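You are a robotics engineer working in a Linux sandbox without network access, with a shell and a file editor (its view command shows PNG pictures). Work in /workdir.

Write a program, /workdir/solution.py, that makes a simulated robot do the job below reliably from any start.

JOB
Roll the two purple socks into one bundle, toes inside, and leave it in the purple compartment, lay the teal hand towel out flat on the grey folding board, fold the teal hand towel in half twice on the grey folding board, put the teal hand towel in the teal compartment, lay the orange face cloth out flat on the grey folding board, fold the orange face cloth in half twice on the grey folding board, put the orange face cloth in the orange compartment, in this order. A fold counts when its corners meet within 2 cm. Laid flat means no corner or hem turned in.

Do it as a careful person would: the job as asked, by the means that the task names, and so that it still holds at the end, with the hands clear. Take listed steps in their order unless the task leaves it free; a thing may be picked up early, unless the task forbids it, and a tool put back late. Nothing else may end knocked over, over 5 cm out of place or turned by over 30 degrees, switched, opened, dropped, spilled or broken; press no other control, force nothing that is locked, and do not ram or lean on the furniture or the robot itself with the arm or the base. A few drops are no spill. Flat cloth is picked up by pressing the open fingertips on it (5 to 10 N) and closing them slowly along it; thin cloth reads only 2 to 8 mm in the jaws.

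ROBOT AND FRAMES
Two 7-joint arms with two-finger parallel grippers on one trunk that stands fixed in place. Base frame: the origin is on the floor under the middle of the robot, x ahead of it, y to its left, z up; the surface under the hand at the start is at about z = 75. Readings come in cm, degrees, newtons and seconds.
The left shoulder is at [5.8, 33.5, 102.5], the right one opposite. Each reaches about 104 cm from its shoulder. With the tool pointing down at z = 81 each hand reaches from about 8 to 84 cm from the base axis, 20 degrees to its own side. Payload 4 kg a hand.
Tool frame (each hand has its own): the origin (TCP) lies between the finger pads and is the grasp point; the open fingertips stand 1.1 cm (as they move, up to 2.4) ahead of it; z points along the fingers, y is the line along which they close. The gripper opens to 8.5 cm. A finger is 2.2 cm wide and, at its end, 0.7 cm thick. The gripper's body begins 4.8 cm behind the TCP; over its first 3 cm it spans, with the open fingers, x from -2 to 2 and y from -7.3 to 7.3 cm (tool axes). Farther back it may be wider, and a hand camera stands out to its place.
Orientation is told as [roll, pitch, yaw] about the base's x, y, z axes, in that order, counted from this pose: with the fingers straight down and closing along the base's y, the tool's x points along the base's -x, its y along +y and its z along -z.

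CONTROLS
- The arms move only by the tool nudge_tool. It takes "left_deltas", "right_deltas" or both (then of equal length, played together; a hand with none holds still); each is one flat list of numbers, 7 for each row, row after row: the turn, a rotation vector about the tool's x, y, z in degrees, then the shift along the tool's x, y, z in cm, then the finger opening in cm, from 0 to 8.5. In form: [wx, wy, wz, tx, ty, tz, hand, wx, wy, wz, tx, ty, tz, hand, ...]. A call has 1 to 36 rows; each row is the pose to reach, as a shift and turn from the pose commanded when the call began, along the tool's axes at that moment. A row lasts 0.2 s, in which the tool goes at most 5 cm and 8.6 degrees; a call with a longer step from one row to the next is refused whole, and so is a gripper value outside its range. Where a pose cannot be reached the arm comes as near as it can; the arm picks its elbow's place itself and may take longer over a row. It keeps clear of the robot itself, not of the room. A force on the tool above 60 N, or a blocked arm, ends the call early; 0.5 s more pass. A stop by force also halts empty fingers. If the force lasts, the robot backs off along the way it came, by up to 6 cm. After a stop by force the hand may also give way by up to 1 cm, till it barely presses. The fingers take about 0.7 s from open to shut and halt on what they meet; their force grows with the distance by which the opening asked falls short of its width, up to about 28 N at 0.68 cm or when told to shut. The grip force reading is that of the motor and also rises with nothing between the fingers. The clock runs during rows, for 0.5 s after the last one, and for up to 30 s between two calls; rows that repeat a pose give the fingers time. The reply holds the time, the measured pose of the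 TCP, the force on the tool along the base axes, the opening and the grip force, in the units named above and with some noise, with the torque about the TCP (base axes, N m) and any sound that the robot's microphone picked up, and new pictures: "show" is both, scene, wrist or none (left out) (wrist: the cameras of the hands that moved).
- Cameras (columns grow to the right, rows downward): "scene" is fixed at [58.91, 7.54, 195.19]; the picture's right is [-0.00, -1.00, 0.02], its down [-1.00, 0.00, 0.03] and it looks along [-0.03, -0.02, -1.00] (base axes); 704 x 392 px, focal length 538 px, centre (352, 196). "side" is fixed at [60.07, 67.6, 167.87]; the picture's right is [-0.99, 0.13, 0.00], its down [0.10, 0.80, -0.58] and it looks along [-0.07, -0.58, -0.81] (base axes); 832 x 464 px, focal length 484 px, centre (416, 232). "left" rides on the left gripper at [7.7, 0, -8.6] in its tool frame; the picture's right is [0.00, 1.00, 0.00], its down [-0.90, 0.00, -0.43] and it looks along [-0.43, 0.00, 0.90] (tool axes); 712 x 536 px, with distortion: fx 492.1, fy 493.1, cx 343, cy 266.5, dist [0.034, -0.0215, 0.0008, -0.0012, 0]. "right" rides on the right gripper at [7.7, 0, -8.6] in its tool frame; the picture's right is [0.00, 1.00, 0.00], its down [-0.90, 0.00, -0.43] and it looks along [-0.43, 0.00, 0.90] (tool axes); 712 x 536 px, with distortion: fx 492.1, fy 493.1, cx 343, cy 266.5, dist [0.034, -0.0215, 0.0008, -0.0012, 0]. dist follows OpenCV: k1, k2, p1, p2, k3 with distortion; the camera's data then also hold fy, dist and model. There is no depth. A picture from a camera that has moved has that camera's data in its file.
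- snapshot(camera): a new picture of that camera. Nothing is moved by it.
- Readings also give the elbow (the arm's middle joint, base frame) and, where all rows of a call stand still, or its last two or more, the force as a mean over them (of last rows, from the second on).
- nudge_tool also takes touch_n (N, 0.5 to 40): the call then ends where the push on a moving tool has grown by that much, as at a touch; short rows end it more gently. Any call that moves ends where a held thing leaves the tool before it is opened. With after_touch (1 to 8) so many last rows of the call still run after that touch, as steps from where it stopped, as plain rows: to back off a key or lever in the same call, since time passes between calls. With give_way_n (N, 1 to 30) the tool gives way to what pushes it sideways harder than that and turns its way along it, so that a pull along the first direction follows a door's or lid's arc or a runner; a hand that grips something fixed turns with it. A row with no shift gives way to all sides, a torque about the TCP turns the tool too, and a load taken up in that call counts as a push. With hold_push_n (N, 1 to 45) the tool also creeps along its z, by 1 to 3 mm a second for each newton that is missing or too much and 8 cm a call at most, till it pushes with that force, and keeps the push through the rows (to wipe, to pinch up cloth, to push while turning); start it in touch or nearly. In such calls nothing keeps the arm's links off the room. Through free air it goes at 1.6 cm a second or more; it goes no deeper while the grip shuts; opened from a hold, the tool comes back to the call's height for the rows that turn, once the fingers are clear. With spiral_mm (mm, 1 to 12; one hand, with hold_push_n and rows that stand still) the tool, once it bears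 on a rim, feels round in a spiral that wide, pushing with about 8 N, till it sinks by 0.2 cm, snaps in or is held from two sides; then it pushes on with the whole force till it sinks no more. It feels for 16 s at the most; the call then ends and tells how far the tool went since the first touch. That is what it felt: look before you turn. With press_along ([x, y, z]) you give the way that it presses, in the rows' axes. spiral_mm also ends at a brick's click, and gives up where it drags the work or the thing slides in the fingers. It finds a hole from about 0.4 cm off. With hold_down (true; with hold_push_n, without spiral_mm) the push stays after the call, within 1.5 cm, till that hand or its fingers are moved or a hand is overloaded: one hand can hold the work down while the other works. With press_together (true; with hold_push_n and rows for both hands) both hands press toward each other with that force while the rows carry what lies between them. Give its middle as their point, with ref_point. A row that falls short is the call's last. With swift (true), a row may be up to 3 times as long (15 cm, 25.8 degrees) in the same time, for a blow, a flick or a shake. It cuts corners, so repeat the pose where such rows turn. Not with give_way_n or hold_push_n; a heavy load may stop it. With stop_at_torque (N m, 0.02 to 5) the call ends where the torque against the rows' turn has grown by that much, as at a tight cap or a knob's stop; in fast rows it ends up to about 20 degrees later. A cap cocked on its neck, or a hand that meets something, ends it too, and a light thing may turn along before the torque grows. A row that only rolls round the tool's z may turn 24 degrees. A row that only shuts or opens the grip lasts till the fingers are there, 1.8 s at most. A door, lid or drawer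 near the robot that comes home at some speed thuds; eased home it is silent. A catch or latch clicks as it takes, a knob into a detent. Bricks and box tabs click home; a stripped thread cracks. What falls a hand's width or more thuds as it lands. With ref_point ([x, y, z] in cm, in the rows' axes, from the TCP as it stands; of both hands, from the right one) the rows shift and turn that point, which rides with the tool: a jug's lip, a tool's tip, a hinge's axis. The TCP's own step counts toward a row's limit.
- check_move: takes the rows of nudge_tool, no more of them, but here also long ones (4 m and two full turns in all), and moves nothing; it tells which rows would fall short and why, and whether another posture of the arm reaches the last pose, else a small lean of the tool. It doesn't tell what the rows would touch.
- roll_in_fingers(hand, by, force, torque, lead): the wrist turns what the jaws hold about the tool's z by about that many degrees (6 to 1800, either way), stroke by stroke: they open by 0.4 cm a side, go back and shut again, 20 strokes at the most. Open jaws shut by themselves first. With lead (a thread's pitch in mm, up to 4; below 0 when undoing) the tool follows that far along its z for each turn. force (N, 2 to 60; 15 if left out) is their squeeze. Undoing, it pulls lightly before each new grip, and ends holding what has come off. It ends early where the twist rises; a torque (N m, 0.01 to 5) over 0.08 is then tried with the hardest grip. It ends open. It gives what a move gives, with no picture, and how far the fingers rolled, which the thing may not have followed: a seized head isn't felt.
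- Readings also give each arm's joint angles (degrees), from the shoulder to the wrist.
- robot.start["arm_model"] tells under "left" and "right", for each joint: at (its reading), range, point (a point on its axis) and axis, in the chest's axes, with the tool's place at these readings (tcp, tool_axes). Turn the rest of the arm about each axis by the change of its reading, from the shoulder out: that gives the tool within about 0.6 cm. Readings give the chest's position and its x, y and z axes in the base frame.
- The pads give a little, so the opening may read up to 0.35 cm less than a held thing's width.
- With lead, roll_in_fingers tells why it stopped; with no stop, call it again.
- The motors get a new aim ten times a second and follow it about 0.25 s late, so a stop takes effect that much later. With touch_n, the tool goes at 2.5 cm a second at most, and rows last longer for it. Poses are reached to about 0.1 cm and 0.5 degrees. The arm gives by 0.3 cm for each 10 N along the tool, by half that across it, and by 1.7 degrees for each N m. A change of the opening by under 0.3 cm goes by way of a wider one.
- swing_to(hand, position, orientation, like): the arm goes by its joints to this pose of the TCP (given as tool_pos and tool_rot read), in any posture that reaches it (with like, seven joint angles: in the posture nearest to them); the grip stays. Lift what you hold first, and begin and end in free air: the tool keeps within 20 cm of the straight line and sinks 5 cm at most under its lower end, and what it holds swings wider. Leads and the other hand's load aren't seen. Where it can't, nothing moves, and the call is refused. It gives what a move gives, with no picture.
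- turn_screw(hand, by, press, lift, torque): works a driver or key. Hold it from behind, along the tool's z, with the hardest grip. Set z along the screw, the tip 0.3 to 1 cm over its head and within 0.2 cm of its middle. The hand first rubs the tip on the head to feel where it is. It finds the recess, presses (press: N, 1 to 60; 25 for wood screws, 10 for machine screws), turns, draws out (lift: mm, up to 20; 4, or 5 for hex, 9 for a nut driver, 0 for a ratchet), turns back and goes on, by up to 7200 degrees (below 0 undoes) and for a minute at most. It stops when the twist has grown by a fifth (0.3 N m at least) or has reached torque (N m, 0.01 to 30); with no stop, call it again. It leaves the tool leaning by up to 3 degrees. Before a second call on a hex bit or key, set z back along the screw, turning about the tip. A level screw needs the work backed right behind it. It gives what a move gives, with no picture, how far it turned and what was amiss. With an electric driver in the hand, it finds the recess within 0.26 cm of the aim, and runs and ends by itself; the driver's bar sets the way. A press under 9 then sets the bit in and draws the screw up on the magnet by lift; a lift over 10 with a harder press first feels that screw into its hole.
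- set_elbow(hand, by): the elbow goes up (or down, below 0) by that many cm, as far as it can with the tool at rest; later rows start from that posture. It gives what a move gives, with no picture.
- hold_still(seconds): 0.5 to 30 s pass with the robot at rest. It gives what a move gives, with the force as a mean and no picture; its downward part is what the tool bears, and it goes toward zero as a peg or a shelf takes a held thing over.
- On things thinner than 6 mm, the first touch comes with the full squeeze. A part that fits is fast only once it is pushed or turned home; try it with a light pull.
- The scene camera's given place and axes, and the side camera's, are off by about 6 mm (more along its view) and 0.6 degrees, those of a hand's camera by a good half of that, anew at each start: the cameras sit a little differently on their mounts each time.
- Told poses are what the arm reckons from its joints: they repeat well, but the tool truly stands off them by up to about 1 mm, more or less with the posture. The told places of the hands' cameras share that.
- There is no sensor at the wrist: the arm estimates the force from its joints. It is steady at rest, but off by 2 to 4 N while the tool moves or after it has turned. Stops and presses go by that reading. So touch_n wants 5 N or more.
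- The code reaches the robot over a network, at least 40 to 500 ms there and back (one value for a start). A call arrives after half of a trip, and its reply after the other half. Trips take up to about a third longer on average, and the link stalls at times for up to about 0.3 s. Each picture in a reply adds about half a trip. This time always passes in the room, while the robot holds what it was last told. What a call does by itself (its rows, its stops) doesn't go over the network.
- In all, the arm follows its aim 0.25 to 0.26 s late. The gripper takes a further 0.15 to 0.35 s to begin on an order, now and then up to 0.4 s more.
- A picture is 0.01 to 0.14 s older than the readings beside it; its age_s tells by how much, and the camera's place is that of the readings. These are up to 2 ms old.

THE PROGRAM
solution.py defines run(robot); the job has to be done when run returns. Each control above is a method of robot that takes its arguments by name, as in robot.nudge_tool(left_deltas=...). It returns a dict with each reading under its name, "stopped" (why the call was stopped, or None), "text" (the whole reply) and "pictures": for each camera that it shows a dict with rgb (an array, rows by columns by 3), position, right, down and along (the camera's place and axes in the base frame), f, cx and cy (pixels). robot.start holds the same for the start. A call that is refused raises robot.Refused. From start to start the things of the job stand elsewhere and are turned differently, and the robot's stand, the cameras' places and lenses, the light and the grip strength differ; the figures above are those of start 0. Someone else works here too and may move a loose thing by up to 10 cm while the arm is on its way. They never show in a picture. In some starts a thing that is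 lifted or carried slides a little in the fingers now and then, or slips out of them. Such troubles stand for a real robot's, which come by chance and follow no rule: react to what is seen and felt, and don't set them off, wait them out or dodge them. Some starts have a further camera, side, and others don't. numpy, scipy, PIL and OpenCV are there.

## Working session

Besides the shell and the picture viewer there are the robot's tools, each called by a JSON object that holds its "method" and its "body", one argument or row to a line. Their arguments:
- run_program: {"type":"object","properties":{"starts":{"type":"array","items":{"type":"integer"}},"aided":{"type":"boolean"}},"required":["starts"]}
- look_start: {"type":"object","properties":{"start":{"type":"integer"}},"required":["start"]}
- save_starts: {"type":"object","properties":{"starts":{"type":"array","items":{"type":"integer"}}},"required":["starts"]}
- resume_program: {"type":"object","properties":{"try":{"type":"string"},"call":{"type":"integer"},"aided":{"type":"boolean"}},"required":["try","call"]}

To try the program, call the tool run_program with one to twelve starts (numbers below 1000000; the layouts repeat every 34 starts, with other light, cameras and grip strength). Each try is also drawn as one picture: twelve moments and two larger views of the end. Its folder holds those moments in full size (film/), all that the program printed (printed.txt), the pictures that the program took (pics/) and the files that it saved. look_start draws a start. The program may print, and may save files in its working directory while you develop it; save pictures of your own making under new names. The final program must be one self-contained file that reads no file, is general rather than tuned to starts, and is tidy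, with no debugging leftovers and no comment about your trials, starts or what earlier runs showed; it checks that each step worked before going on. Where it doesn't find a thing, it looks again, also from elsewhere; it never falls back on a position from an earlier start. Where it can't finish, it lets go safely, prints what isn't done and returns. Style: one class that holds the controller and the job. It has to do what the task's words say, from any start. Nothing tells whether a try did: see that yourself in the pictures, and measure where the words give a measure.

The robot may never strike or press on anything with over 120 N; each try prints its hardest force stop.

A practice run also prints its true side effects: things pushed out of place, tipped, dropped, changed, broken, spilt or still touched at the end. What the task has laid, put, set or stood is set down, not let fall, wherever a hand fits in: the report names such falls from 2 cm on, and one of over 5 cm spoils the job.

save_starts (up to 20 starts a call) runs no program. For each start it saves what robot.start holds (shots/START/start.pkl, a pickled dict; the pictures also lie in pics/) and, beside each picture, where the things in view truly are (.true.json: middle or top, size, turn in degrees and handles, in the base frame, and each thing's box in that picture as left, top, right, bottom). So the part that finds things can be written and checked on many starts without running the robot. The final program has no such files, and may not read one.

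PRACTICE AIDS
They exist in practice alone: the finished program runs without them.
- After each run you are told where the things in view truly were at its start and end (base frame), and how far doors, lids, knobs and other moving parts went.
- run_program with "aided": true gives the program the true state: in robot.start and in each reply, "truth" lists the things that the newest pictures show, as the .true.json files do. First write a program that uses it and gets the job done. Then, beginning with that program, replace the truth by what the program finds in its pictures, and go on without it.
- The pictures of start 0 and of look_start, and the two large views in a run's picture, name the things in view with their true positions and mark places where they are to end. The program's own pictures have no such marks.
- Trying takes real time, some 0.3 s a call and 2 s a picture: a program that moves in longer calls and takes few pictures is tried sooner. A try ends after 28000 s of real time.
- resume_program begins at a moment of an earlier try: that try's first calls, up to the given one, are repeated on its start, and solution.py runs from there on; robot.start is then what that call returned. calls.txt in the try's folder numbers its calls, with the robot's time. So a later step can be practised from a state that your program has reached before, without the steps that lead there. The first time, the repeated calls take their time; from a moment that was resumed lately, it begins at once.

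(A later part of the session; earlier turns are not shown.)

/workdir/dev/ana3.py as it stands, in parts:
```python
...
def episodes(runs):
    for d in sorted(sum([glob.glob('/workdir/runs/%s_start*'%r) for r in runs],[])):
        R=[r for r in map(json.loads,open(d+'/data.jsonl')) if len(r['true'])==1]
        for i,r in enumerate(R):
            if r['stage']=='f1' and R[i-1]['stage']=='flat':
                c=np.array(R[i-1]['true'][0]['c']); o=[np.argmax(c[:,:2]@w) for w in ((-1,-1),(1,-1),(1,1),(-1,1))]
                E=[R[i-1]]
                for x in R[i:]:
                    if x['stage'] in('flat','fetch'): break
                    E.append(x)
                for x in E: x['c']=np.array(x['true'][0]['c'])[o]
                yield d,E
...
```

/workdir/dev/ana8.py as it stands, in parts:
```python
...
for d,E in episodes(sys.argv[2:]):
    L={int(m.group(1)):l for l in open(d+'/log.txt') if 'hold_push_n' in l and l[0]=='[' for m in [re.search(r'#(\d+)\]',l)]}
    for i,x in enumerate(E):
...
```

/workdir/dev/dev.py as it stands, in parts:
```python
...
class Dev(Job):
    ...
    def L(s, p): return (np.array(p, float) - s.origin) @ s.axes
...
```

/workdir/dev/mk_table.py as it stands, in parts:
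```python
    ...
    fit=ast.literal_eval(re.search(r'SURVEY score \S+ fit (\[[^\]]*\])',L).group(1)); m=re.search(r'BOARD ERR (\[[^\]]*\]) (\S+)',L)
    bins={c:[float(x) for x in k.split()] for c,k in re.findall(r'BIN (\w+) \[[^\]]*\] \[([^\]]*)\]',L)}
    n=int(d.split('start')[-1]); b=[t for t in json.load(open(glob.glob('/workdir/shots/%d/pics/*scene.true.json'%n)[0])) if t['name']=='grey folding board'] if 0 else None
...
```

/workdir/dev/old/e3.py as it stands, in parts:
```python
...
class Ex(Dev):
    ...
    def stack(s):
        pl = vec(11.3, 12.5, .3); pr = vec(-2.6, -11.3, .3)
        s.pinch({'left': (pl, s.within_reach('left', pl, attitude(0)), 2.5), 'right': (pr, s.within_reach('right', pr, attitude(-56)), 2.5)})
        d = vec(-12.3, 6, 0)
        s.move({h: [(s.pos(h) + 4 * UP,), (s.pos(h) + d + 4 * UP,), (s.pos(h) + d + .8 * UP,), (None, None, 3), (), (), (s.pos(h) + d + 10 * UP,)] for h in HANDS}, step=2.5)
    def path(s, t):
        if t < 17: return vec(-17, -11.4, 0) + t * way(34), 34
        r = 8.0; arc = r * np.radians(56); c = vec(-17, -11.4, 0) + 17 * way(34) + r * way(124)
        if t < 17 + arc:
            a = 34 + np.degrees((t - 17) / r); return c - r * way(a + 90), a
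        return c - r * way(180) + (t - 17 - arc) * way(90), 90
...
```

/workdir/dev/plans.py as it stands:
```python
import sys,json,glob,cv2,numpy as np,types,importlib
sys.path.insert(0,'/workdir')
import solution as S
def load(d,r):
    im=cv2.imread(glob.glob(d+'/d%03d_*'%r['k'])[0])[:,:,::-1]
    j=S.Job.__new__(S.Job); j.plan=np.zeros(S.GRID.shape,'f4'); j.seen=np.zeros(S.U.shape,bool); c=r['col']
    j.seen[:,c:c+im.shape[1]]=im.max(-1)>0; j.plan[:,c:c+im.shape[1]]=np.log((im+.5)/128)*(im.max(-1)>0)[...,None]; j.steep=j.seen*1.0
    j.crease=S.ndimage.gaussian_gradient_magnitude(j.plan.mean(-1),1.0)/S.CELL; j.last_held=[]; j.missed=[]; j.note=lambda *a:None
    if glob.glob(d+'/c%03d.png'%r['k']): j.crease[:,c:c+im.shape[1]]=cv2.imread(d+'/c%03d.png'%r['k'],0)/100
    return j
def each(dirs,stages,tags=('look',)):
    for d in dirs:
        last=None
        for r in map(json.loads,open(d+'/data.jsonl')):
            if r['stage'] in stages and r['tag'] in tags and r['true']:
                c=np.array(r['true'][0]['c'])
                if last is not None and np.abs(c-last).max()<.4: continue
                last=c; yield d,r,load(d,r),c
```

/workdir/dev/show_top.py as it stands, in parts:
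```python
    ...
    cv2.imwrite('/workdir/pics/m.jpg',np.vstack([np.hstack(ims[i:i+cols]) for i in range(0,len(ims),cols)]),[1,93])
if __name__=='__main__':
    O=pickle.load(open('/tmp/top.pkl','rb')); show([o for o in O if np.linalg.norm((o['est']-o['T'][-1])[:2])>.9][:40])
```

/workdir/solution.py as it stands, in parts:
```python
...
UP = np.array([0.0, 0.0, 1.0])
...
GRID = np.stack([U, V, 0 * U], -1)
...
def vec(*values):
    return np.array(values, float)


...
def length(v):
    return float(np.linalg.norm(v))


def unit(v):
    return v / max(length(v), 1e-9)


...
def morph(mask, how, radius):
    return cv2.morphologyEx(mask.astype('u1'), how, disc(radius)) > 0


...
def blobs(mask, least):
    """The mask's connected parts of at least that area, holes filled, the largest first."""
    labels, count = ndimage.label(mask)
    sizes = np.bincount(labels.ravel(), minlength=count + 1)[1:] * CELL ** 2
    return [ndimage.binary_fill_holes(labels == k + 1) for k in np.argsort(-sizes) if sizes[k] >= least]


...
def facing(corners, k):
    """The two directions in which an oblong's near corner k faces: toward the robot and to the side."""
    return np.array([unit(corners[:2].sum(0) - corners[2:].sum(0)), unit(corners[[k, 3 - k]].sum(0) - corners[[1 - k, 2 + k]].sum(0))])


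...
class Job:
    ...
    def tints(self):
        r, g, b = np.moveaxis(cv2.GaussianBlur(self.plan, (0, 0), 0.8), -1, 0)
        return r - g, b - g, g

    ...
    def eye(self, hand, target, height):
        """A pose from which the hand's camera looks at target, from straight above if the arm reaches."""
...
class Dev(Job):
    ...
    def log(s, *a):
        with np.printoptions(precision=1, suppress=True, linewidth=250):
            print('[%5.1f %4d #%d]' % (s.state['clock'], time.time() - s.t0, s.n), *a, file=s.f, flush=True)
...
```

```bash
cd /workdir/dev; cat > t_half3.py <<'E'
import pickle,sys,itertools; sys.path.insert(0,'/workdir')
from solution import *
D=pickle.load(open('/tmp/half.pkl','rb'))
def run(share,dead,w0,w1,vis,rad,W0=11.85,gain=1.7,show=False):
    E=[]
    for x in D:
        rim,B=x['rim'],x['box']
        if x['n']==0: prev=[None,None]
        for k in (0,1):
            o=facing(B,k); T=x['tops'][k]; near=rim[np.linalg.norm(rim-B[k],axis=1)<rad]
            reach=(near@o.T).max(0)-o@T
            W=(T-rim[(np.abs((rim-B[3-k])@o[1]+2)<1.2)&((rim-B[3-k])@o[0]<3)].mean(0))@o[0]
            if prev[k] is None: base=x['flat'][k]-.15*o[0]; w=w0
            else:
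                d=T-prev[k][1]; base=prev[k][0]+share*max(length(d)-dead,0)*unit(d); w=w1 if length(d)>.4 else 0
            e=o@(base-T); e[0]+=w*(gain*(W0-W)-e[0])
            e=np.where(reach>vis,reach-.05,np.minimum(e,reach+.1))
            base=T+np.linalg.solve(o[:,:2],e)@np.eye(3)[:2]; prev[k]=base,T
            err=e-o@(x['base'][k]-x['top'][k]); E.append(np.r_[x['n'],k,err,o@(x['base'][k]-x['top'][k])])
            if show and np.abs(err).max()>1.0: print(x['name'],x['n'],k,np.round(e,1),'true',np.round(E[-1][4:],1),'reach',np.round(reach,1),'Terr',np.round(o@(T-x['top'][k]),1),'z%.1f'%x['z'][k])
    E=np.array(E); E=E[np.abs(E[:,4:]).max(1)<2.5]
    return [np.round(np.percentile(np.abs(E[m][:,2:4]),[68,90],axis=0).T.ravel(),2) for m in (E[:,0]==0,E[:,0]>0)]
base=dict(share=.55,dead=.5,w0=.25,w1=.5,vis=.5,rad=3)
print(run(**base))
for k,vs in dict(share=(0,.3,.8),dead=(0,1),w0=(0,.5),w1=(0,.25,.8),vis=(.3,.7,1),rad=(1.5,2.2,4)).items():
    for v in vs: print(k,v,run(**dict(base,**{k:v})))
run(**base,show=True)
E
python3 t_half3.py
```

```text
[array([0.35, 0.9 , 0.31, 0.64]), array([0.49, 0.96, 0.36, 0.71])]
share 0 [array([0.35, 0.9 , 0.31, 0.64]), array([0.57, 1.05, 0.4 , 0.74])]
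share 0.3 [array([0.35, 0.9 , 0.31, 0.64]), array([0.52, 0.97, 0.39, 0.71])]
share 0.8 [array([0.35, 0.9 , 0.31, 0.64]), array([0.46, 0.97, 0.37, 0.72])]
dead 0 [array([0.35, 0.9 , 0.31, 0.64]), array([0.46, 0.97, 0.37, 0.7 ])]
dead 1 [array([0.35, 0.9 , 0.31, 0.64]), array([0.52, 0.99, 0.4 , 0.71])]
w0 0 [array([0.35, 0.95, 0.31, 0.64]), array([0.47, 0.96, 0.36, 0.71])]
w0 0.5 [array([0.35, 0.9 , 0.31, 0.64]), array([0.5 , 0.96, 0.36, 0.71])]
w1 0 [array([0.35, 0.9 , 0.31, 0.64]), array([0.41, 0.96, 0.36, 0.71])]
w1 0.25 [array([0.35, 0.9 , 0.31, 0.64]), array([0.42, 0.94, 0.36, 0.71])]
w1 0.8 [array([0.35, 0.9 , 0.31, 0.64]), array([0.54, 1.06, 0.36, 0.71])]
vis 0.3 [array([0.37, 1.09, 0.34, 0.87]), array([0.51, 1.09, 0.45, 0.9 ])]
vis 0.7 [array([0.34, 0.85, 0.31, 0.62]), array([0.48, 0.91, 0.36, 0.62])]
vis 1 [array([0.34, 0.84, 0.31, 0.62]), array([0.48, 0.86, 0.36, 0.65])]
rad 1.5 [array([0.34, 0.85, 0.29, 0.82]), array([0.48, 0.87, 0.36, 0.78])]
rad 2.2 [array([0.34, 0.9 , 0.3 , 0.66]), array([0.49, 0.94, 0.35, 0.69])]
rad 4 [array([0.35, 0.9 , 0.33, 0.75]), array([0.49, 0.96, 0.38, 0.78])]
_40t016 0 0 [-4.   0.3] true [-4.1  1.4] reach [-0.1  0.2] Terr [ 0.1 -0.2] z0.3
_40t016 0 1 [1.  0.5] true [-1.5  0.6] reach [1.  0.5] Terr [-0.6  1. ] z2.0
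_40t017 1 0 [0.6 0.7] true [-1.9  0.6] reach [0.6 0.8] Terr [0.3 0.1] z0.3
_40t017 1 1 [ 0.8 -0.2] true [-2.3 -1.2] reach [0.9 0.3] Terr [-0.4  0.6] z1.4
_40t018 2 0 [0.1 0.5] true [-2.8  0.7] reach [0.4 0.6] Terr [ 0.3 -0. ] z0.3
_40t018 2 1 [ 0.7 -0. ] true [-2.8 -1. ] reach [0.7 0.3] Terr [-0.4  0.7] z1.2
_40t019 3 0 [0.1 0.5] true [-2.9  0.7] reach [0.4 0.4] Terr [ 0.2 -0. ] z0.3
_40t019 3 1 [0.7 0.1] true [-2.8 -0.9] reach [0.7 0.3] Terr [-0.3  0.7] z1.2
_40t020 4 0 [0.1 0.5] true [-2.9  0.7] reach [0.4 0.5] Terr [ 0.2 -0. ] z0.3
_40t020 4 1 [0.9 0.1] true [-3.  -0.8] reach [0.9 0.2] Terr [-0.5  0.8] z1.2
_40t036 0 1 [0.2 1.9] true [ 1.2 -0.3] reach [0.4 2. ] Terr [ 1.  -0.8] z2.5
_40t038 2 1 [1.8 0.1] true [-1.1  0.6] reach [1.9 0. ] Terr [-0.8  1.3] z2.4
_40t039 3 1 [1.8 0.2] true [-1.7  0.8] reach [1.8 0.1] Terr [-0.8  1.4] z2.3
_40t040 4 1 [1.7 0. ] true [-2.5  0.4] reach [1.8 0.1] Terr [-1.   1.2] z1.9
_41o054 1 0 [-0.8 -0.1] true [-2.7 -0.7] reach [-0.3 -0.2] Terr [ 0.2 -0.3] z0.3
_41o054 1 1 [-1.5 -0.4] true [-3.5  0.6] reach [-0.3  0.1] Terr [ 0.  -0.1] z0.7
_41o055 2 0 [-0.2 -0.1] true [-2.6 -0.5] reach [-0.3 -0.2] Terr [ 0.1 -0.1] z0.3
_41o055 2 1 [-1.4 -0.4] true [-3.5  0.5] reach [-0.2  0.1] Terr [-0.1 -0.1] z0.7
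_41o056 3 0 [-0.2  0. ] true [-2.7 -0.4] reach [-0.3 -0.1] Terr [ 0.2 -0.3] z0.3
_41o056 3 1 [-1.4 -0.4] true [-3.5  0.6] reach [-0.3  0.1] Terr [-0.1 -0.1] z0.7
_41o057 4 0 [-0.1  0. ] true [-2.7 -0.3] reach [-0.2 -0.1] Terr [-0.  -0.2] z0.3
_41o057 4 1 [-1.4 -0.5] true [-3.5  0.5] reach [-0.3 -0. ] Terr [ 0. -0.] z0.7
_42t018 0 0 [-4.1 -0.1] true [-3.9  1.3] reach [-0.1 -0.2] Terr [ 0.4 -0.1] z0.7
_42t019 1 0 [-0.   0.8] true [-2.8  0.4] reach [-0.1  0.9] Terr [ 0.2 -0.6] z0.3
_42t019 1 1 [-0.2 -1. ] true [-3.5 -0.9] reach [ 0.  -0.1] Terr [0.2 0.3] z0.9
_42o076 0 0 [0.5 1. ] true [-0.6  1.7] reach [0.5 1.1] Terr [-0.3  0.4] z2.5
_42o078 2 0 [0.6 0.9] true [-0.6  1.7] reach [0.6 1. ] Terr [-0.4  0.5] z2.6
_42o079 3 0 [0.5 1. ] true [-0.6  1.6] reach [0.5 1.1] Terr [-0.3  0.3] z2.5
_43t023 3 1 [-0.3  0.7] true [-0.4 -2. ] reach [0.3 0.8] Terr [ 0.2 -1.1] z1.4
_43t024 4 1 [ 0.8 -0.1] true [ 1.  -2.6] reach [0.9 0. ] Terr [ 0.1 -0.4] z0.8
_44o042 0 1 [0.8 0.5] true [-0.7 -0.4] reach [0.9 0.5] Terr [-0.5 -0.3] z2.0
_45t019 0 1 [1.1 0.6] true [-0.   0.2] reach [1.2 0.7] Terr [-1.3 -0.2] z1.6
_45o045 0 0 [-2.6  0.3] true [-3.4  2.2] reach [-0.2  0.2] Terr [0.1 0. ] z0.3
_45o046 1 0 [-0.7 -0.2] true [-3.3  1.8] reach [0.1 0.3] Terr [0.  0.1] z0.3
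_45o060 0 1 [-0.9 -0. ] true [17.7  9.4] reach [0.2 0.3] Terr [17.2  9.3] z0.8
_45o061 1 1 [-0.9  0. ] true [17.6  9. ] reach [0.2 0.4] Terr [17.1  8.9] z0.6
_45o062 2 1 [-0.9  0. ] true [17.6  8.6] reach [0.2 0.5] Terr [17.   8.5] z0.6
_45o063 3 1 [-0.8 -0.1] true [17.3  8.7] reach [0.2 0.4] Terr [16.8  8.6] z0.6
_45o064 4 1 [-0.8 -0.1] true [17.2  8.8] reach [0.1 0.4] Terr [16.7  8.6] z0.6
_47t020 1 1 [-0.4 -0.2] true [-0.9 -1.5] reach [0.3 0.3] Terr [-0.1  0.2] z1.6
_47t021 2 1 [-0.7  0.4] true [-1.4 -0.7] reach [0.3 0.4] Terr [-0.1  0.2] z1.7
_47o048 1 0 [-0.1  0. ] true [-1.8 -0. ] reach [0.1 0.1] Terr [0.1 0. ] z0.3
_48o071 0 0 [-2.   0.1] true [-2.9  1.8] reach [-0.1 -0. ] Terr [-0.   0.2] z0.9
_52o065 1 1 [-0.5 -1. ] true [-1.9 -0.7] reach [ 0. -0.] Terr [ 0.2 -0.2] z1.8
_53o058 1 1 [-0.3  0.7] true [-0.8 -1. ] reach [0.3 0.7] Terr [ 0.  -1.1] z2.2
_53o059 2 1 [-0.5  0.2] true [-1.1 -1.1] reach [0.2 0.3] Terr [ 0.1 -0.6] z2.2
_56o013 1 0 [-1.4 -1.3] true [-1.2 -0.2] reach [-0.3  0.1] Terr [0.4 0.2] z1.4
_56o013 1 1 [0.5 1.2] true [-1.6  0.9] reach [0.6 1.3] Terr [0.3 0.1] z3.4
_56o014 2 0 [-0.6 -1.1] true [-0.4  0.1] reach [0.2 0.1] Terr [0.1 0.2] z1.7
_56o073 0 1 [0.5 0.7] true [-1.   0.5] reach [0.6 0.7] Terr [-0.2  0. ] z2.3
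_56o074 1 1 [0.7 0.5] true [-0.5  0.4] reach [0.7 0.6] Terr [-0.3  0.1] z2.2
_57o028 0 0 [-0.  1.] true [-0.2 -0.6] reach [-0.   1.1] Terr [-0.2 -1.1] z0.9
_57o028 0 1 [1.8 1.3] true [-1.5  1.2] reach [1.8 1.4] Terr [-1.9  0.1] z1.6
_59t050 0 1 [-0.3  1.9] true [-0.6  0.9] reach [0.4 2. ] Terr [-0.2 -1. ] z2.2
_62t012 0 1 [1.4 1.2] true [-0.4  1. ] reach [1.4 1.3] Terr [-1.   0.1] z2.5
_62t013 1 1 [1.4 1.2] true [-0.4  1. ] reach [1.4 1.3] Terr [-1.   0.1] z2.5
_64t019 1 0 [-1.1 -1.1] true [ 0.1 -0.8] reach [-0.2 -0.1] Terr [0.4 0.1] z1.2
_65o015 0 0 [3.2 1.4] true [-0.3 -0.8] reach [3.2 1.4] Terr [-3.2 -1.3] z1.8
_66o058 0 1 [1.2 0.6] true [ 0.1 -0.9] reach [1.2 0.7] Terr [-1.2 -0.9] z1.7
_66o059 1 1 [-0.4  0.3] true [-0.5 -1. ] reach [0.1 0.2] Terr [-0.  -0.4] z1.7
_66o060 2 1 [0.2 0. ] true [ 0.4 -1.1] reach [ 0.2 -0. ] Terr [ 0.  -0.3] z1.3
_70o011 0 0 [1.4 1.3] true [ 1.2 -0. ] reach [1.4 1.3] Terr [-0.  -1.2] z1.0
_70o032 0 0 [-1.3  1.1] true [-2.5  1.4] reach [0.1 1.1] Terr [-0.2  0.1] z1.1
_70o033 1 0 [-0.8  0.9] true [-2.   0.8] reach [-0.1  0.9] Terr [ 0.  -0.3] z1.0
_70o062 1 0 [0.6 1. ] true [-1.   1.2] reach [0.7 1.1] Terr [-0.7 -0. ] z1.5
_71o013 2 0 [1.1 0.9] true [-0.5  0.8] reach [1.1 1. ] Terr [-1.1 -0. ] z1.8
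_71o015 4 0 [1.3 0.9] true [-0.5  0.6] reach [1.4 0.9] Terr [-1.2 -0.2] z2.0
_71o042 0 0 [0.1 1.8] true [-0.4  0.7] reach [0.3 1.9] Terr [-0.4 -0.7] z1.5
_76o040 0 0 [1.7 1.4] true [-0.5  1.1] reach [1.8 1.5] Terr [-1.9 -0.5] z1.1
_77t011 0 0 [3.4 1.1] true [2.2 1.5] reach [3.5 1.2] Terr [-1.4  0.3] z1.1
_77t012 1 0 [1.4 1.2] true [0.3 1.6] reach [1.5 1.2] Terr [-1.2  0.3] z1.1
_78o011 0 0 [2.2 2.5] true [-0.8  3. ] reach [2.2 2.5] Terr [-2.7  0.7] z0.8
_78o031 1 1 [ 0.6 -1.2] true [ 1. -3.] reach [ 0.7 -0. ] Terr [-0.2 -0. ] z0.4
_78o032 2 0 [0.6 1.7] true [-0.8  2.1] reach [0.5 1.8] Terr [-0.6  0.2] z1.3
_78o032 2 1 [0.1 0.2] true [ 0.6 -1.9] reach [0.4 0.2] Terr [-0.1 -0.2] z0.5
```

```bash
cd /workdir/dev; cat t_bin.py; python3 - <<'E'
import sys,json,glob,cv2,numpy as np
ims=[]
for d in sorted(glob.glob('../runs/011_start*')):
    for r in map(json.loads,open(d+'/data.jsonl')):
        if r['stage']=='stow' and r['tag']=='at' and r['true'] and np.mean(r['true'][0]['c'],0)[1]<-24:
            im=cv2.imread(glob.glob(d+'/d%03d_*'%r['k'])[0]); c=np.array(r['true'][0]['c'])
            P=np.stack([(64-c[:,1])*10-r['col'],(24-c[:,0])*10],1); im=np.clip(im*1.15,0,255).astype('u1')
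            for p in P: cv2.circle(im,tuple(p.astype(int).tolist()),3,(0,0,255),-1)
            y=50 if r['what']=='teal' else 225; im=im[y:y+220,70:470].copy(); cv2.putText(im,d[-2:]+':%d'%r['k'],(2,14),0,.5,(0,255,255),1); ims.append(im)
print(len(ims)); ims=ims[:20]
while len(ims)%5: ims.append(ims[0]*0)
cv2.imwrite('/workdir/pics/m.jpg',np.vstack([np.hstack(ims[i:i+5]) for i in range(0,len(ims),5)]),[1,92])
E
```

```text
from plans import *
from solution import *
import re
ims=[]
for d in sorted(glob.glob('/workdir/runs/0[01][0789]_start*')):
    R=[r for r in map(json.loads,open(d+'/data.jsonl')) if 'col' in r]
    for i,r in enumerate(R):
        if r['stage']!='stow' or r['tag']!='at' or not r['true'] or np.array(r['true'][0]['c'])[:,1].max()>-24: continue
        col=r['what']; sat=lambda j:(lambda a,b,l:(-a if col=='teal' else a-b,l))(*j.tints())
        p=load(d,R[i-1]); m=p.cloth(col); s,l=sat(p); ref=np.median(s[m]),np.median(l[m])
        j=load(d,r); s,l=sat(j); c=j.coloured(col)&(V<-24)
        h,e=np.histogram(s[c],np.arange(.2,.8,.03) if col=='teal' else np.arange(.8,1.6,.04)); print(d[-11:],col,np.round(ref,2),(h//300).tolist())
        mask=morph(c&(s<ref[0]*1.17),cv2.MORPH_OPEN,.4)
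        im=np.clip(np.exp(j.plan)*170,0,255).astype('u1')[...,::-1].copy(); im[mask&~morph(mask,cv2.MORPH_ERODE,.2)]=(0,255,255); ims.append(cv2.resize(im[40:460,820:1240],(260,260),interpolation=cv2.INTER_AREA))
while len(ims)%6: ims.append(ims[0]*0)
cv2.imwrite('/workdir/pics/m.jpg',np.vstack([np.hstack(ims[i:i+6]) for i in range(0,len(ims),6)]))
22
```

View /workdir/pics/m.jpg

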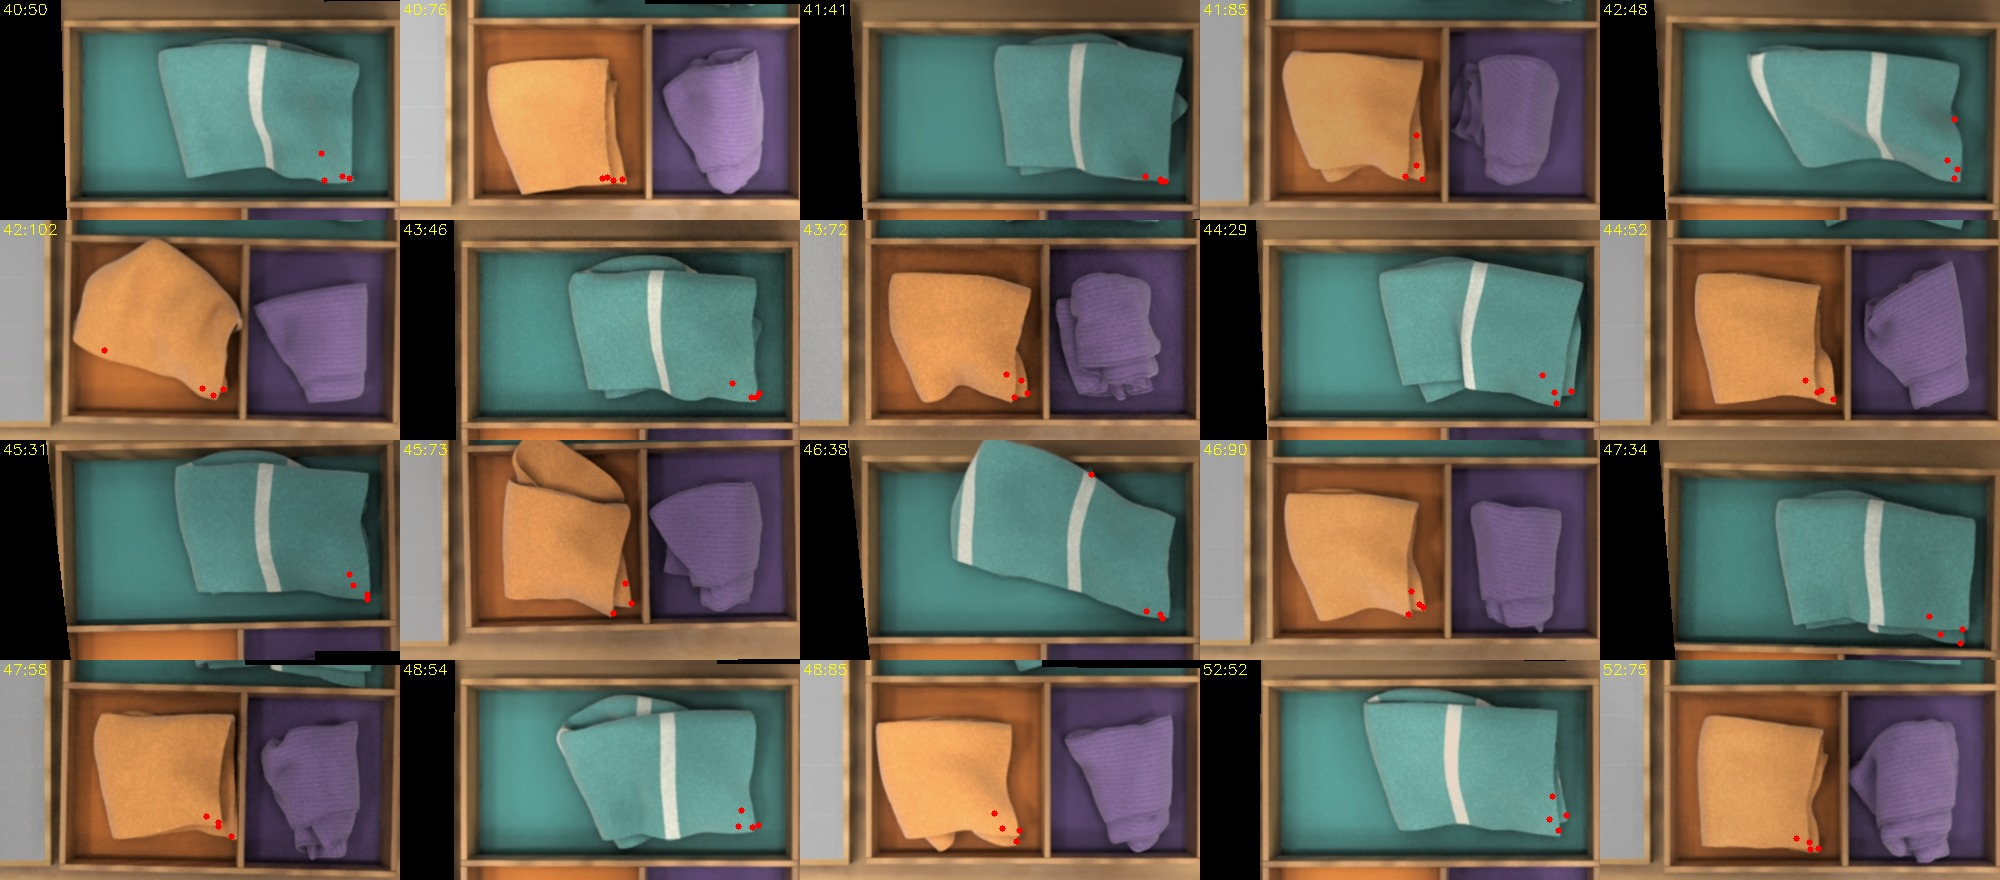

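```bash
cd /workdir/dev; sed -i "s#0\[01\]\[0789\]_start#011_start#; s#p=load(d,R\[i-1\]); m=p.cloth(col)#p=load(d,[x for x in R[:i] if x['stage']=='f2'][-1]); m=p.cloth(col)#" t_bin.py; python3 t_bin.py
```

```text
011_start40 teal [0.45 0.  ] [1, 16, 3, 2, 3, 4, 9, 37, 33, 20, 13, 23, 6, 0, 0, 0, 0, 0, 0, 0]
011_start40 orange [ 0.96 -0.2 ] [8, 11, 12, 16, 5, 3, 3, 5, 7, 9, 8, 1, 0, 0, 0, 0, 0, 0, 0]
011_start41 teal [ 0.43 -0.11] [1, 15, 3, 2, 3, 4, 8, 46, 24, 12, 12, 37, 4, 0, 0, 0, 0, 0, 0, 0]
011_start41 orange [ 0.94 -0.18] [10, 7, 8, 13, 2, 3, 5, 7, 10, 9, 3, 2, 1, 0, 0, 0, 0, 0, 0]
011_start42 teal [ 0.45 -0.16] [1, 4, 14, 3, 4, 6, 10, 30, 24, 19, 22, 18, 12, 0, 0, 0, 0, 0, 0, 0]
011_start42 orange [ 0.96 -0.04] [3, 5, 6, 23, 18, 2, 2, 4, 4, 4, 6, 10, 1, 1, 0, 0, 0, 0, 0]
011_start43 teal [ 0.44 -0.02] [1, 4, 15, 2, 2, 4, 9, 37, 33, 19, 16, 19, 12, 0, 0, 0, 0, 0, 0, 0]
011_start43 orange [ 1.   -0.15] [3, 4, 4, 10, 29, 5, 3, 3, 5, 8, 9, 4, 2, 1, 1, 0, 0, 0, 0]
011_start44 teal [ 0.44 -0.09] [1, 10, 9, 2, 3, 4, 10, 37, 38, 13, 11, 19, 16, 0, 0, 0, 0, 0, 0, 0]
011_start44 orange [ 0.97 -0.1 ] [2, 2, 4, 33, 8, 2, 4, 5, 6, 9, 8, 4, 2, 1, 0, 0, 0, 0, 0]
011_start45 teal [ 0.44 -0.11] [0, 3, 18, 2, 2, 3, 6, 21, 47, 13, 16, 17, 24, 0, 0, 0, 0, 0, 0, 0]
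011_start45 orange [ 0.97 -0.15] [2, 3, 5, 20, 20, 7, 3, 5, 7, 9, 6, 2, 1, 0, 0, 0, 0, 0, 0]
011_start46 teal [ 0.44 -0.13] [1, 11, 9, 1, 2, 2, 8, 37, 33, 12, 15, 31, 12, 0, 0, 0, 0, 0, 0, 0]
011_start46 orange [ 0.93 -0.07] [4, 14, 15, 10, 2, 3, 5, 7, 10, 9, 5, 3, 1, 0, 0, 0, 0, 0, 0]
011_start47 teal [0.44 0.03] [1, 2, 16, 2, 2, 4, 6, 34, 42, 12, 13, 18, 16, 0, 0, 0, 0, 0, 0, 0]
011_start47 orange [0.98 0.03] [2, 2, 3, 7, 32, 6, 1, 3, 6, 10, 10, 7, 2, 0, 0, 0, 0, 0, 0]
011_start48 teal [0.44 0.02] [1, 18, 3, 2, 3, 5, 11, 44, 27, 17, 10, 25, 3, 0, 0, 0, 0, 0, 0, 0]
011_start48 orange [ 0.95 -0.  ] [4, 16, 17, 12, 2, 2, 4, 6, 6, 9, 11, 2, 0, 0, 0, 0, 0, 0, 0]
011_start52 teal [ 0.43 -0.05] [1, 17, 1, 2, 3, 5, 23, 38, 18, 17, 16, 28, 1, 0, 0, 0, 0, 0, 0, 0]
011_start52 orange [ 0.94 -0.04] [5, 18, 16, 11, 3, 3, 4, 5, 9, 10, 6, 1, 0, 0, 0, 0, 0, 0, 0]
011_start53 teal [ 0.43 -0.02] [1, 12, 7, 2, 3, 4, 9, 45, 23, 20, 12, 21, 11, 0, 0, 0, 0, 0, 0, 0]
011_start53 orange [0.94 0.03] [2, 3, 19, 23, 2, 2, 4, 7, 7, 10, 8, 1, 0, 0, 0, 0, 0, 0, 0]
```

View /workdir/pics/m.jpg

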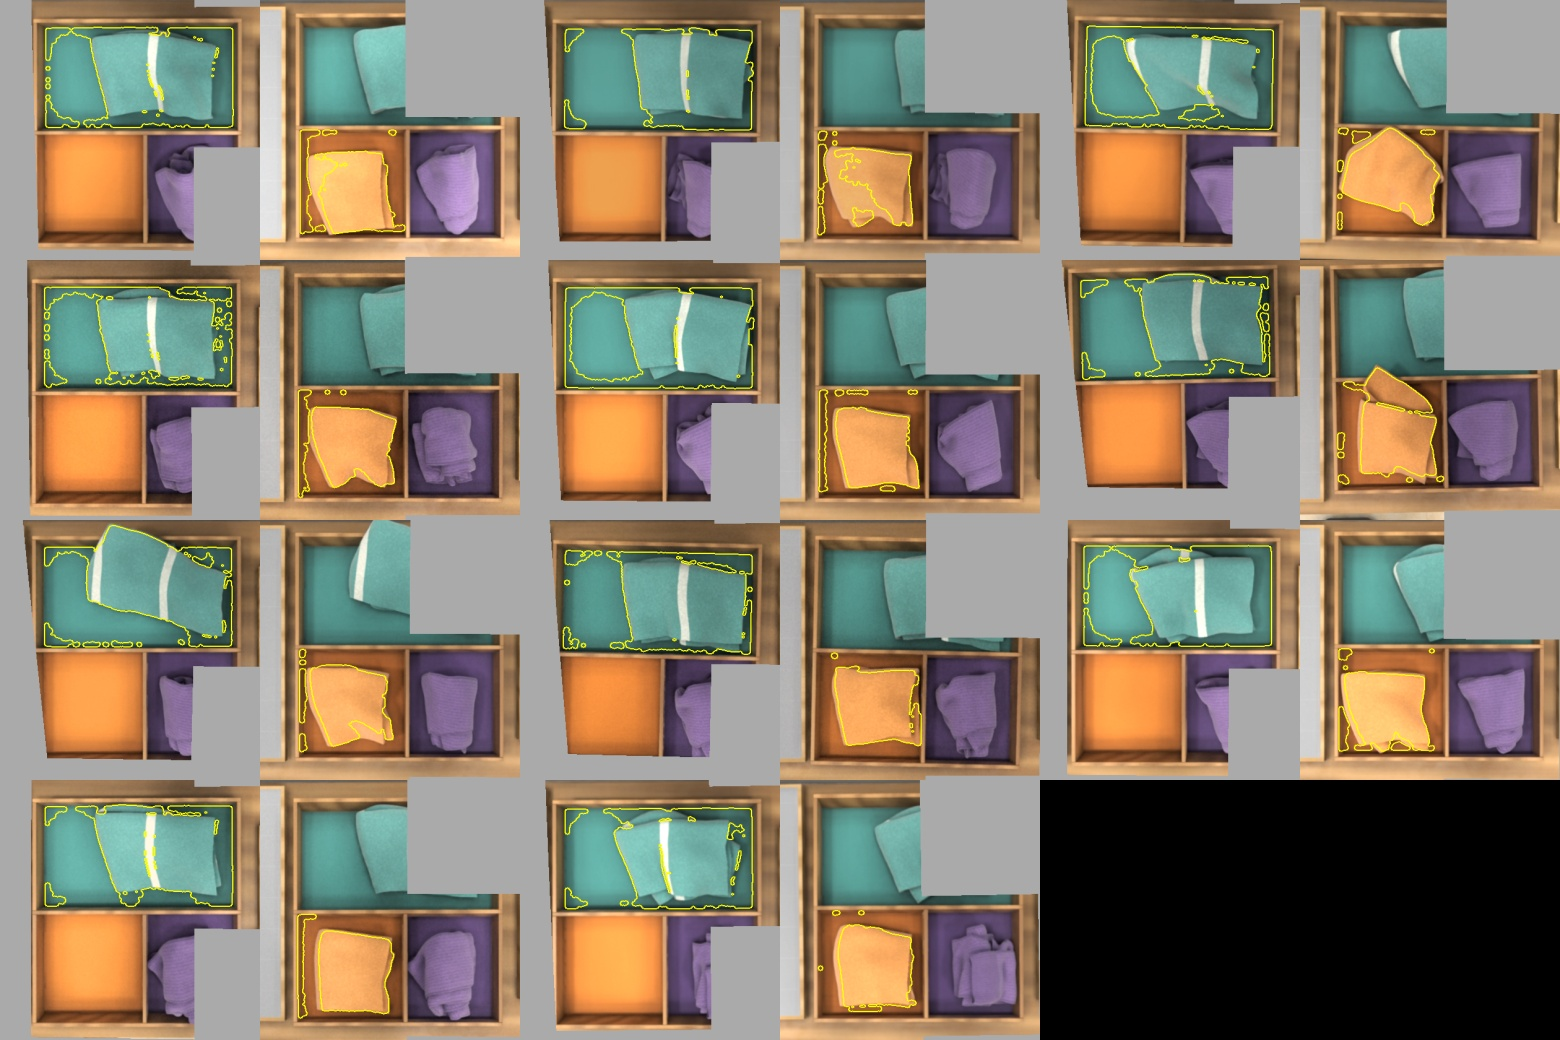

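```bash
cd /workdir/dev; cat > t_bin.py <<'E'
from plans import *
from solution import *
import re
def bins(d):
    return {m.group(1):np.c_[np.array(m.group(2).split(),float).reshape(4,2),np.zeros(4)] for m in re.finditer(r'BIN (\w+) \[[^\]]*\] \[([^\]]*)\]',open(d+'/log.txt').read())}
def within(corners,margin):
    sides=[(a,unit(np.cross(UP,b-a))) for a,b in zip(corners,np.roll(corners,-1,0))]
    return np.min([(GRID-a)@n for a,n in sides],0)>margin
def packet(j,col,walls):
    red,blue,light=j.tints()
    pale=light+2.5*red if col=='teal' else light+blue+0.7*(blue-red)
    inside=within(walls,0.3)&j.seen
    core=np.linalg.norm(GRID-walls.mean(0)-vec(0,-2*(col=='teal'),0),axis=-1)<3.5
    level=np.median(pale[core])
    parts=blobs(morph((pale>level-(0.25 if col=='teal' else 0.42))&inside,cv2.MORPH_OPEN,.35),30)
    return (parts[0] if parts else inside&False),pale-level
if __name__=='__main__':
  ims=[]
  for d in sorted(glob.glob('/workdir/runs/%s_start*'%sys.argv[1])):
    R=[r for r in map(json.loads,open(d+'/data.jsonl')) if 'col' in r]; B=bins(d)
    for i,r in enumerate(R):
        if r['stage']!='stow' or r['tag']!='at' or not r['true'] or np.array(r['true'][0]['c'])[:,1].max()>-24: continue
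        col=r['what']; j=load(d,r); mask,p=packet(j,col,B[col])
        im=np.repeat(np.clip(170+p*130,0,255).astype('u1')[...,None],3,2); im[mask&~morph(mask,cv2.MORPH_ERODE,.1)]=(0,0,255); y=60 if col=='teal' else 235; ims.append(im[y:y+210,860:1220])
  while len(ims)%5: ims.append(ims[0]*0)
  cv2.imwrite('/workdir/pics/m.jpg',np.vstack([np.hstack(ims[i:i+5]) for i in range(0,len(ims),5)]))
E
python3 t_bin.py 011
```

```text
(no output)
```

View /workdir/pics/m.jpg

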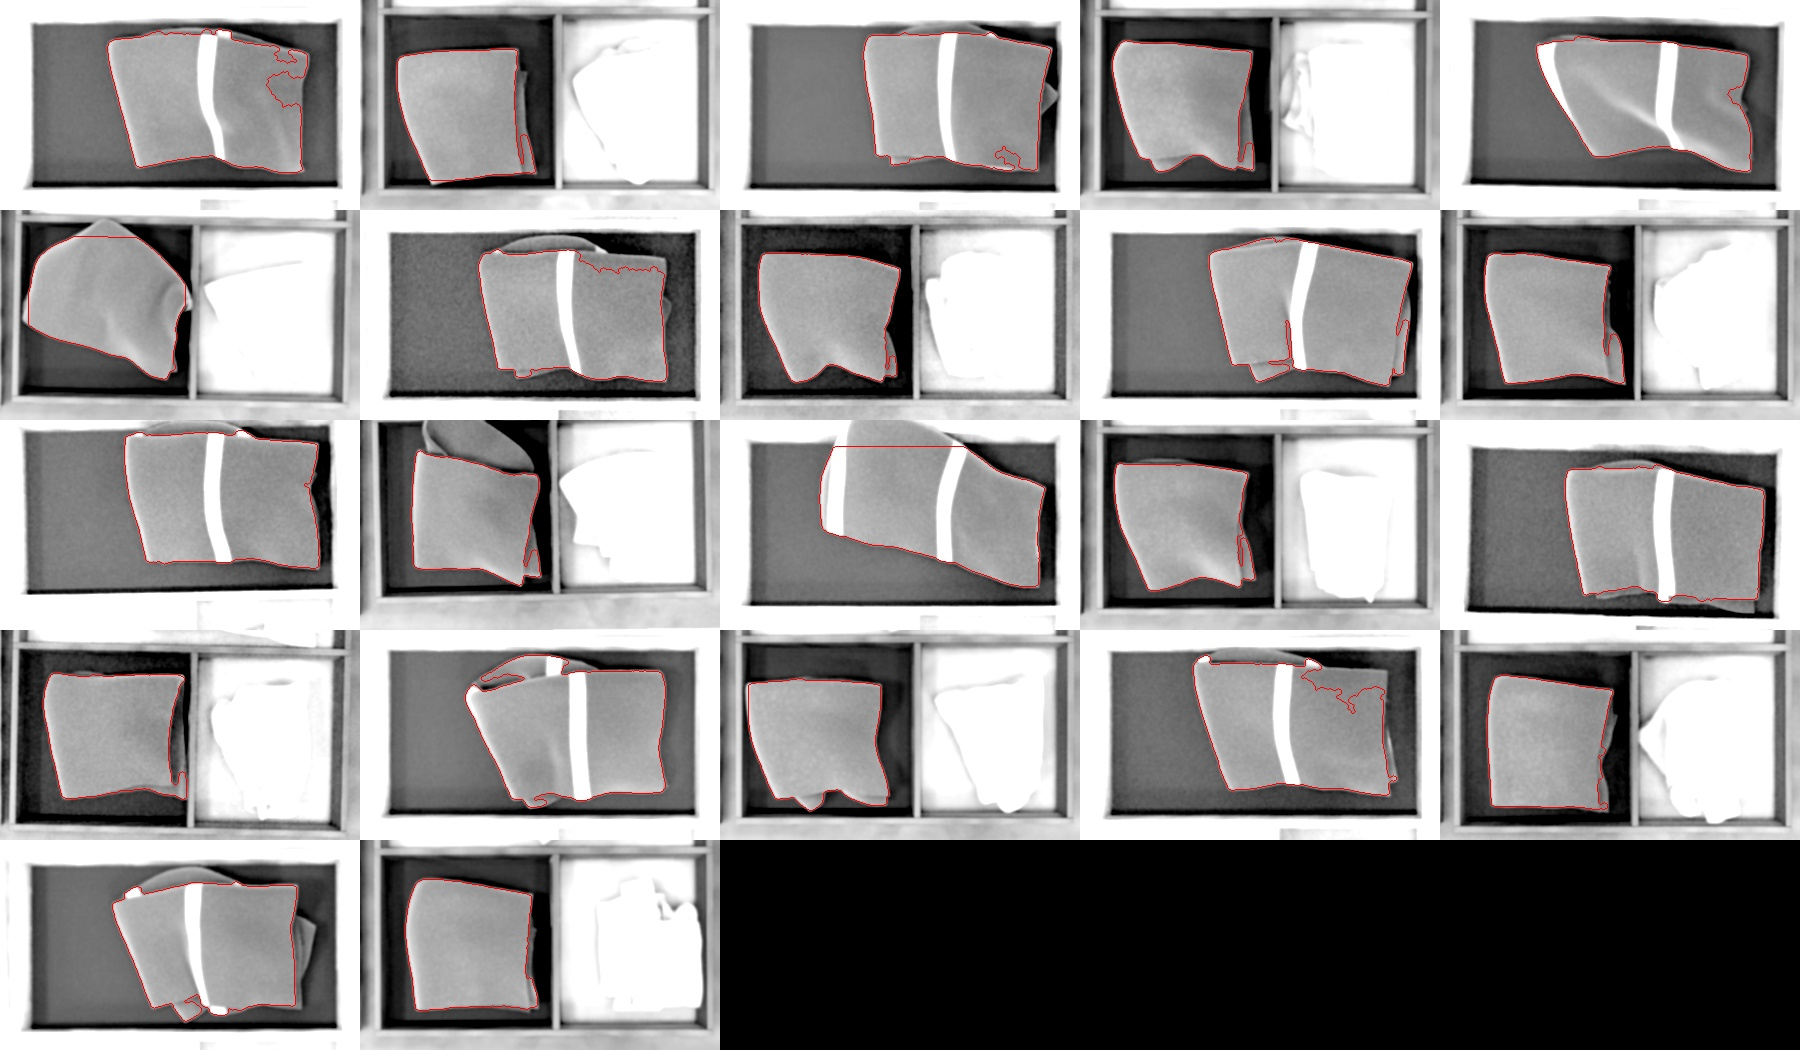

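```bash
cd /workdir/runs; for r in 008 011 012 013; do echo == $r; for d in ${r}_start*; do echo -n "${d##*start}:$(grep -c 'left the tool' $d/log.txt)/$(grep -c MOVED $d/log.txt)/$(grep -c 'PINCH FAILED' $d/log.txt)/$(grep -c 'hold_push_n,show' $d/log.txt) "; done; echo; done; cat 01[123]_start*/log.txt | grep '   !' | sed 's/^.*   ! //; s/[0-9.-]\+/N/g' | cut -c1-130 | sort | uniq -c | sort -rn | head -30; ls 011_start40 | grep -v '^[dc][0-9]'
```

```text
== 008
12:1/0/3/28 13:0/1/2/23 14:3/0/1/27 15:1/0/1/22 17:1/1/4/24 18:1/0/0/24 19:1/0/1/19 20:3/0/0/28 22:0/0/0/16 25:4/0/1/29 28:0/0/0/15 33:0/2/2/14 
== 011
40:1/0/1/30 41:3/0/0/44 42:0/4/4/37 43:0/0/1/31 44:0/0/0/22 45:2/0/0/32 46:0/0/8/43 47:0/0/0/24 48:0/0/2/37 49:0/0/0/6 52:0/0/0/47 53:0/1/2/39 
== 012
54:0/0/12/35 55:4/0/0/32 56:1/2/2/28 57:2/4/4/28 58:0/0/0/32 59:0/0/0/27 60:2/0/17/38 61:0/0/1/13 62:3/0/0/34 63:2/0/0/37 64:0/0/0/28 65:0/0/1/11 
== 013
66:3/2/4/30 67:0/0/0/30 68:2/0/5/30 69:0/0/2/32 70:0/0/1/27 71:0/0/1/30 73:3/0/8/36 74:4/0/0/34 75:0/0/1/29 76:0/0/1/27 77:2/0/0/28 78:0/0/0/31 
    248 stopped in row N (left hand): the force on the tool changed by as much as was asked; the commanded pose now lies on the row's line
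    191 stopped in row N (right hand): the force on the tool changed by as much as was asked; the commanded pose now lies on the row's lin
     21 stopped in row N (right hand): the held thing left the tool; the commanded pose is now the measured one
     13 stopped in row N (left hand): the held thing left the tool; the commanded pose is now the measured one
calls.txt
data.jsonl
film
film.png
log.txt
pics
printed.txt
solution.py
```

```bash
cd /workdir/runs; python3 - <<'E'
import glob,re,json
for d in sorted(glob.glob('01[123]_start*')):
    R=[json.loads(l) for l in open(d+'/data.jsonl')]; L=open(d+'/log.txt').read().split('\n')
    for i,l in enumerate(L):
        if 'left the tool' in l or 'MOVED' in l:
            n=int(re.search(r'#(\d+)',l).group(1)); st=[r for r in R if r['n']<=n][-1]; c=[x for x in L[:i] if ' . nudge' in x][-1]
            h='l' if 'left hand' in l else 'r'; m=re.search(r'(\d+) %s \[([^\]]*)\].*?o([\d.]+)'%h,c)
            print(d[:3],d[-2:],n,st['stage'],st['what'],st['tag'],'MOVED' if 'MOVED' in l else (h,re.search(r'row (\d+)',l).group(1),m.groups(),'push' if 'hold_push' in c else ''))
E
```

```text
011 40 23 stack purple look ('r', '10', ('13', ' -0.8 -11.8   2.7', '0.33'), 'push')
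011 41 98 flat teal pair ('l', '7', ('13', ' 1.3 11.3  3.2', '2.48'), 'push')
011 41 180 flat teal pair ('r', '8', ('13', '-10.9 -13.5   2.9', '2.75'), 'push')
011 41 260 flat orange pair ('l', '8', ('13', '-3.3 13.9  3.1', '3.13'), 'push')
011 42 247 fetch orange moved MOVED
011 42 251 fetch orange moved MOVED
011 42 255 fetch orange moved MOVED
011 42 259 fetch orange moved MOVED
011 45 17 stack purple look ('l', '10', ('13', '11.3 12.4  2.7', '0.41'), 'push')
011 45 276 f1 orange pinched ('r', '4', ('15', '  3.9 -10.8   5.2', '0.07'), '')
011 53 216 flat orange moved MOVED
012 55 256 flat teal pair ('l', '6', ('35', ' 4.1 10.3 38. ', '0.00'), '')
012 55 263 flat teal pair ('r', '8', ('13', ' -0.4 -17.1   3.7', '2.60'), 'push')
012 55 281 flat teal pair ('r', '8', ('13', ' -0.1 -13.3   2.9', '2.21'), 'push')
012 55 300 flat teal pair ('l', '8', ('13', '-1.6 10.8  2.9', '2.69'), 'push')
012 56 148 flat orange pair ('r', '8', ('13', '-8.8  1.   2.9', '2.72'), 'push')
012 56 201 flat orange moved MOVED
012 56 205 flat orange moved MOVED
012 57 32 flat orange pair ('r', '7', ('13', '-5.3 -2.   2.8', '3.36'), 'push')
012 57 49 flat orange moved MOVED
012 57 53 flat orange moved MOVED
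012 57 73 flat orange moved MOVED
012 57 197 flat orange pair ('r', '9', ('13', ' -6.6 -16.1   3.1', '1.64'), 'push')
012 57 207 flat orange moved MOVED
012 60 141 flat teal pair ('l', '3', ('4', '-4.4 20.1  3.5', '0.00'), '')
012 60 250 flat teal pair ('l', '16', ('21', '-0.8 15.2 14.5', '0.00'), '')
012 62 109 flat teal pair ('r', '6', ('13', '-11.3  -7.7   3.5', '4.37'), 'push')
012 62 137 flat teal pair ('r', '9', ('13', '-7.8 -9.4  4.5', '1.40'), 'push')
012 62 147 flat teal pair ('l', '7', ('13', '-12.    6.9   3.1', '3.43'), 'push')
012 63 17  purple at ('r', '8', ('13', ' 7.1 -9.9  2.6', '3.19'), 'push')
012 63 283 flat teal pair ('r', '7', ('13', '-11.8  -8.6   3.3', '3.15'), 'push')
013 66 68 flat orange pair ('r', '8', ('10', ' -1.4 -13.9  24.6', '0.00'), '')
013 66 77 flat orange pair ('r', '4', ('4', ' 7.2 -4.7  5.1', '0.00'), '')
013 66 97 flat orange pair ('r', '10', ('18', '  4.6 -13.7  19.1', '0.08'), '')
013 66 207 flat orange moved MOVED
013 66 244 flat orange moved MOVED
013 68 72 flat orange pair ('l', '5', ('9', ' 5.6  3.3 14. ', '0.00'), '')
013 68 268 f1 orange pinched ('l', '4', ('15', '7.1 5.7 5.2', '0.00'), '')
013 73 29 flat orange pair ('r', '8', ('13', '-6.8 -1.   3.2', '2.06'), 'push')
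013 73 91 f1 orange pinched ('r', '4', ('14', '  4.3 -10.    4.9', '0.00'), '')
013 73 281 flat orange pair ('r', '7', ('13', '-11.1  -7.    2.9', '2.90'), 'push')
013 74 17  purple at ('l', '8', ('13', ' 0.  10.   2.6', '3.15'), 'push')
013 74 33 flat teal pair ('r', '3', ('4', ' -3.6 -16.9   4.7', '0.00'), '')
013 74 156 flat teal pair ('r', '9', ('13', '-10.5 -14.9   2.9', '1.60'), 'push')
013 74 264 flat teal pair ('r', '8', ('13', '-9.  -8.6  3.3', '2.52'), 'push')
013 77 115 flat teal look ('l', '4', ('13', ' -7.9 -10.5   3.9', '4.85'), 'push')
013 77 132 flat teal pair ('l', '6', ('13', '-8.6 11.   3.2', '3.51'), 'push')
```

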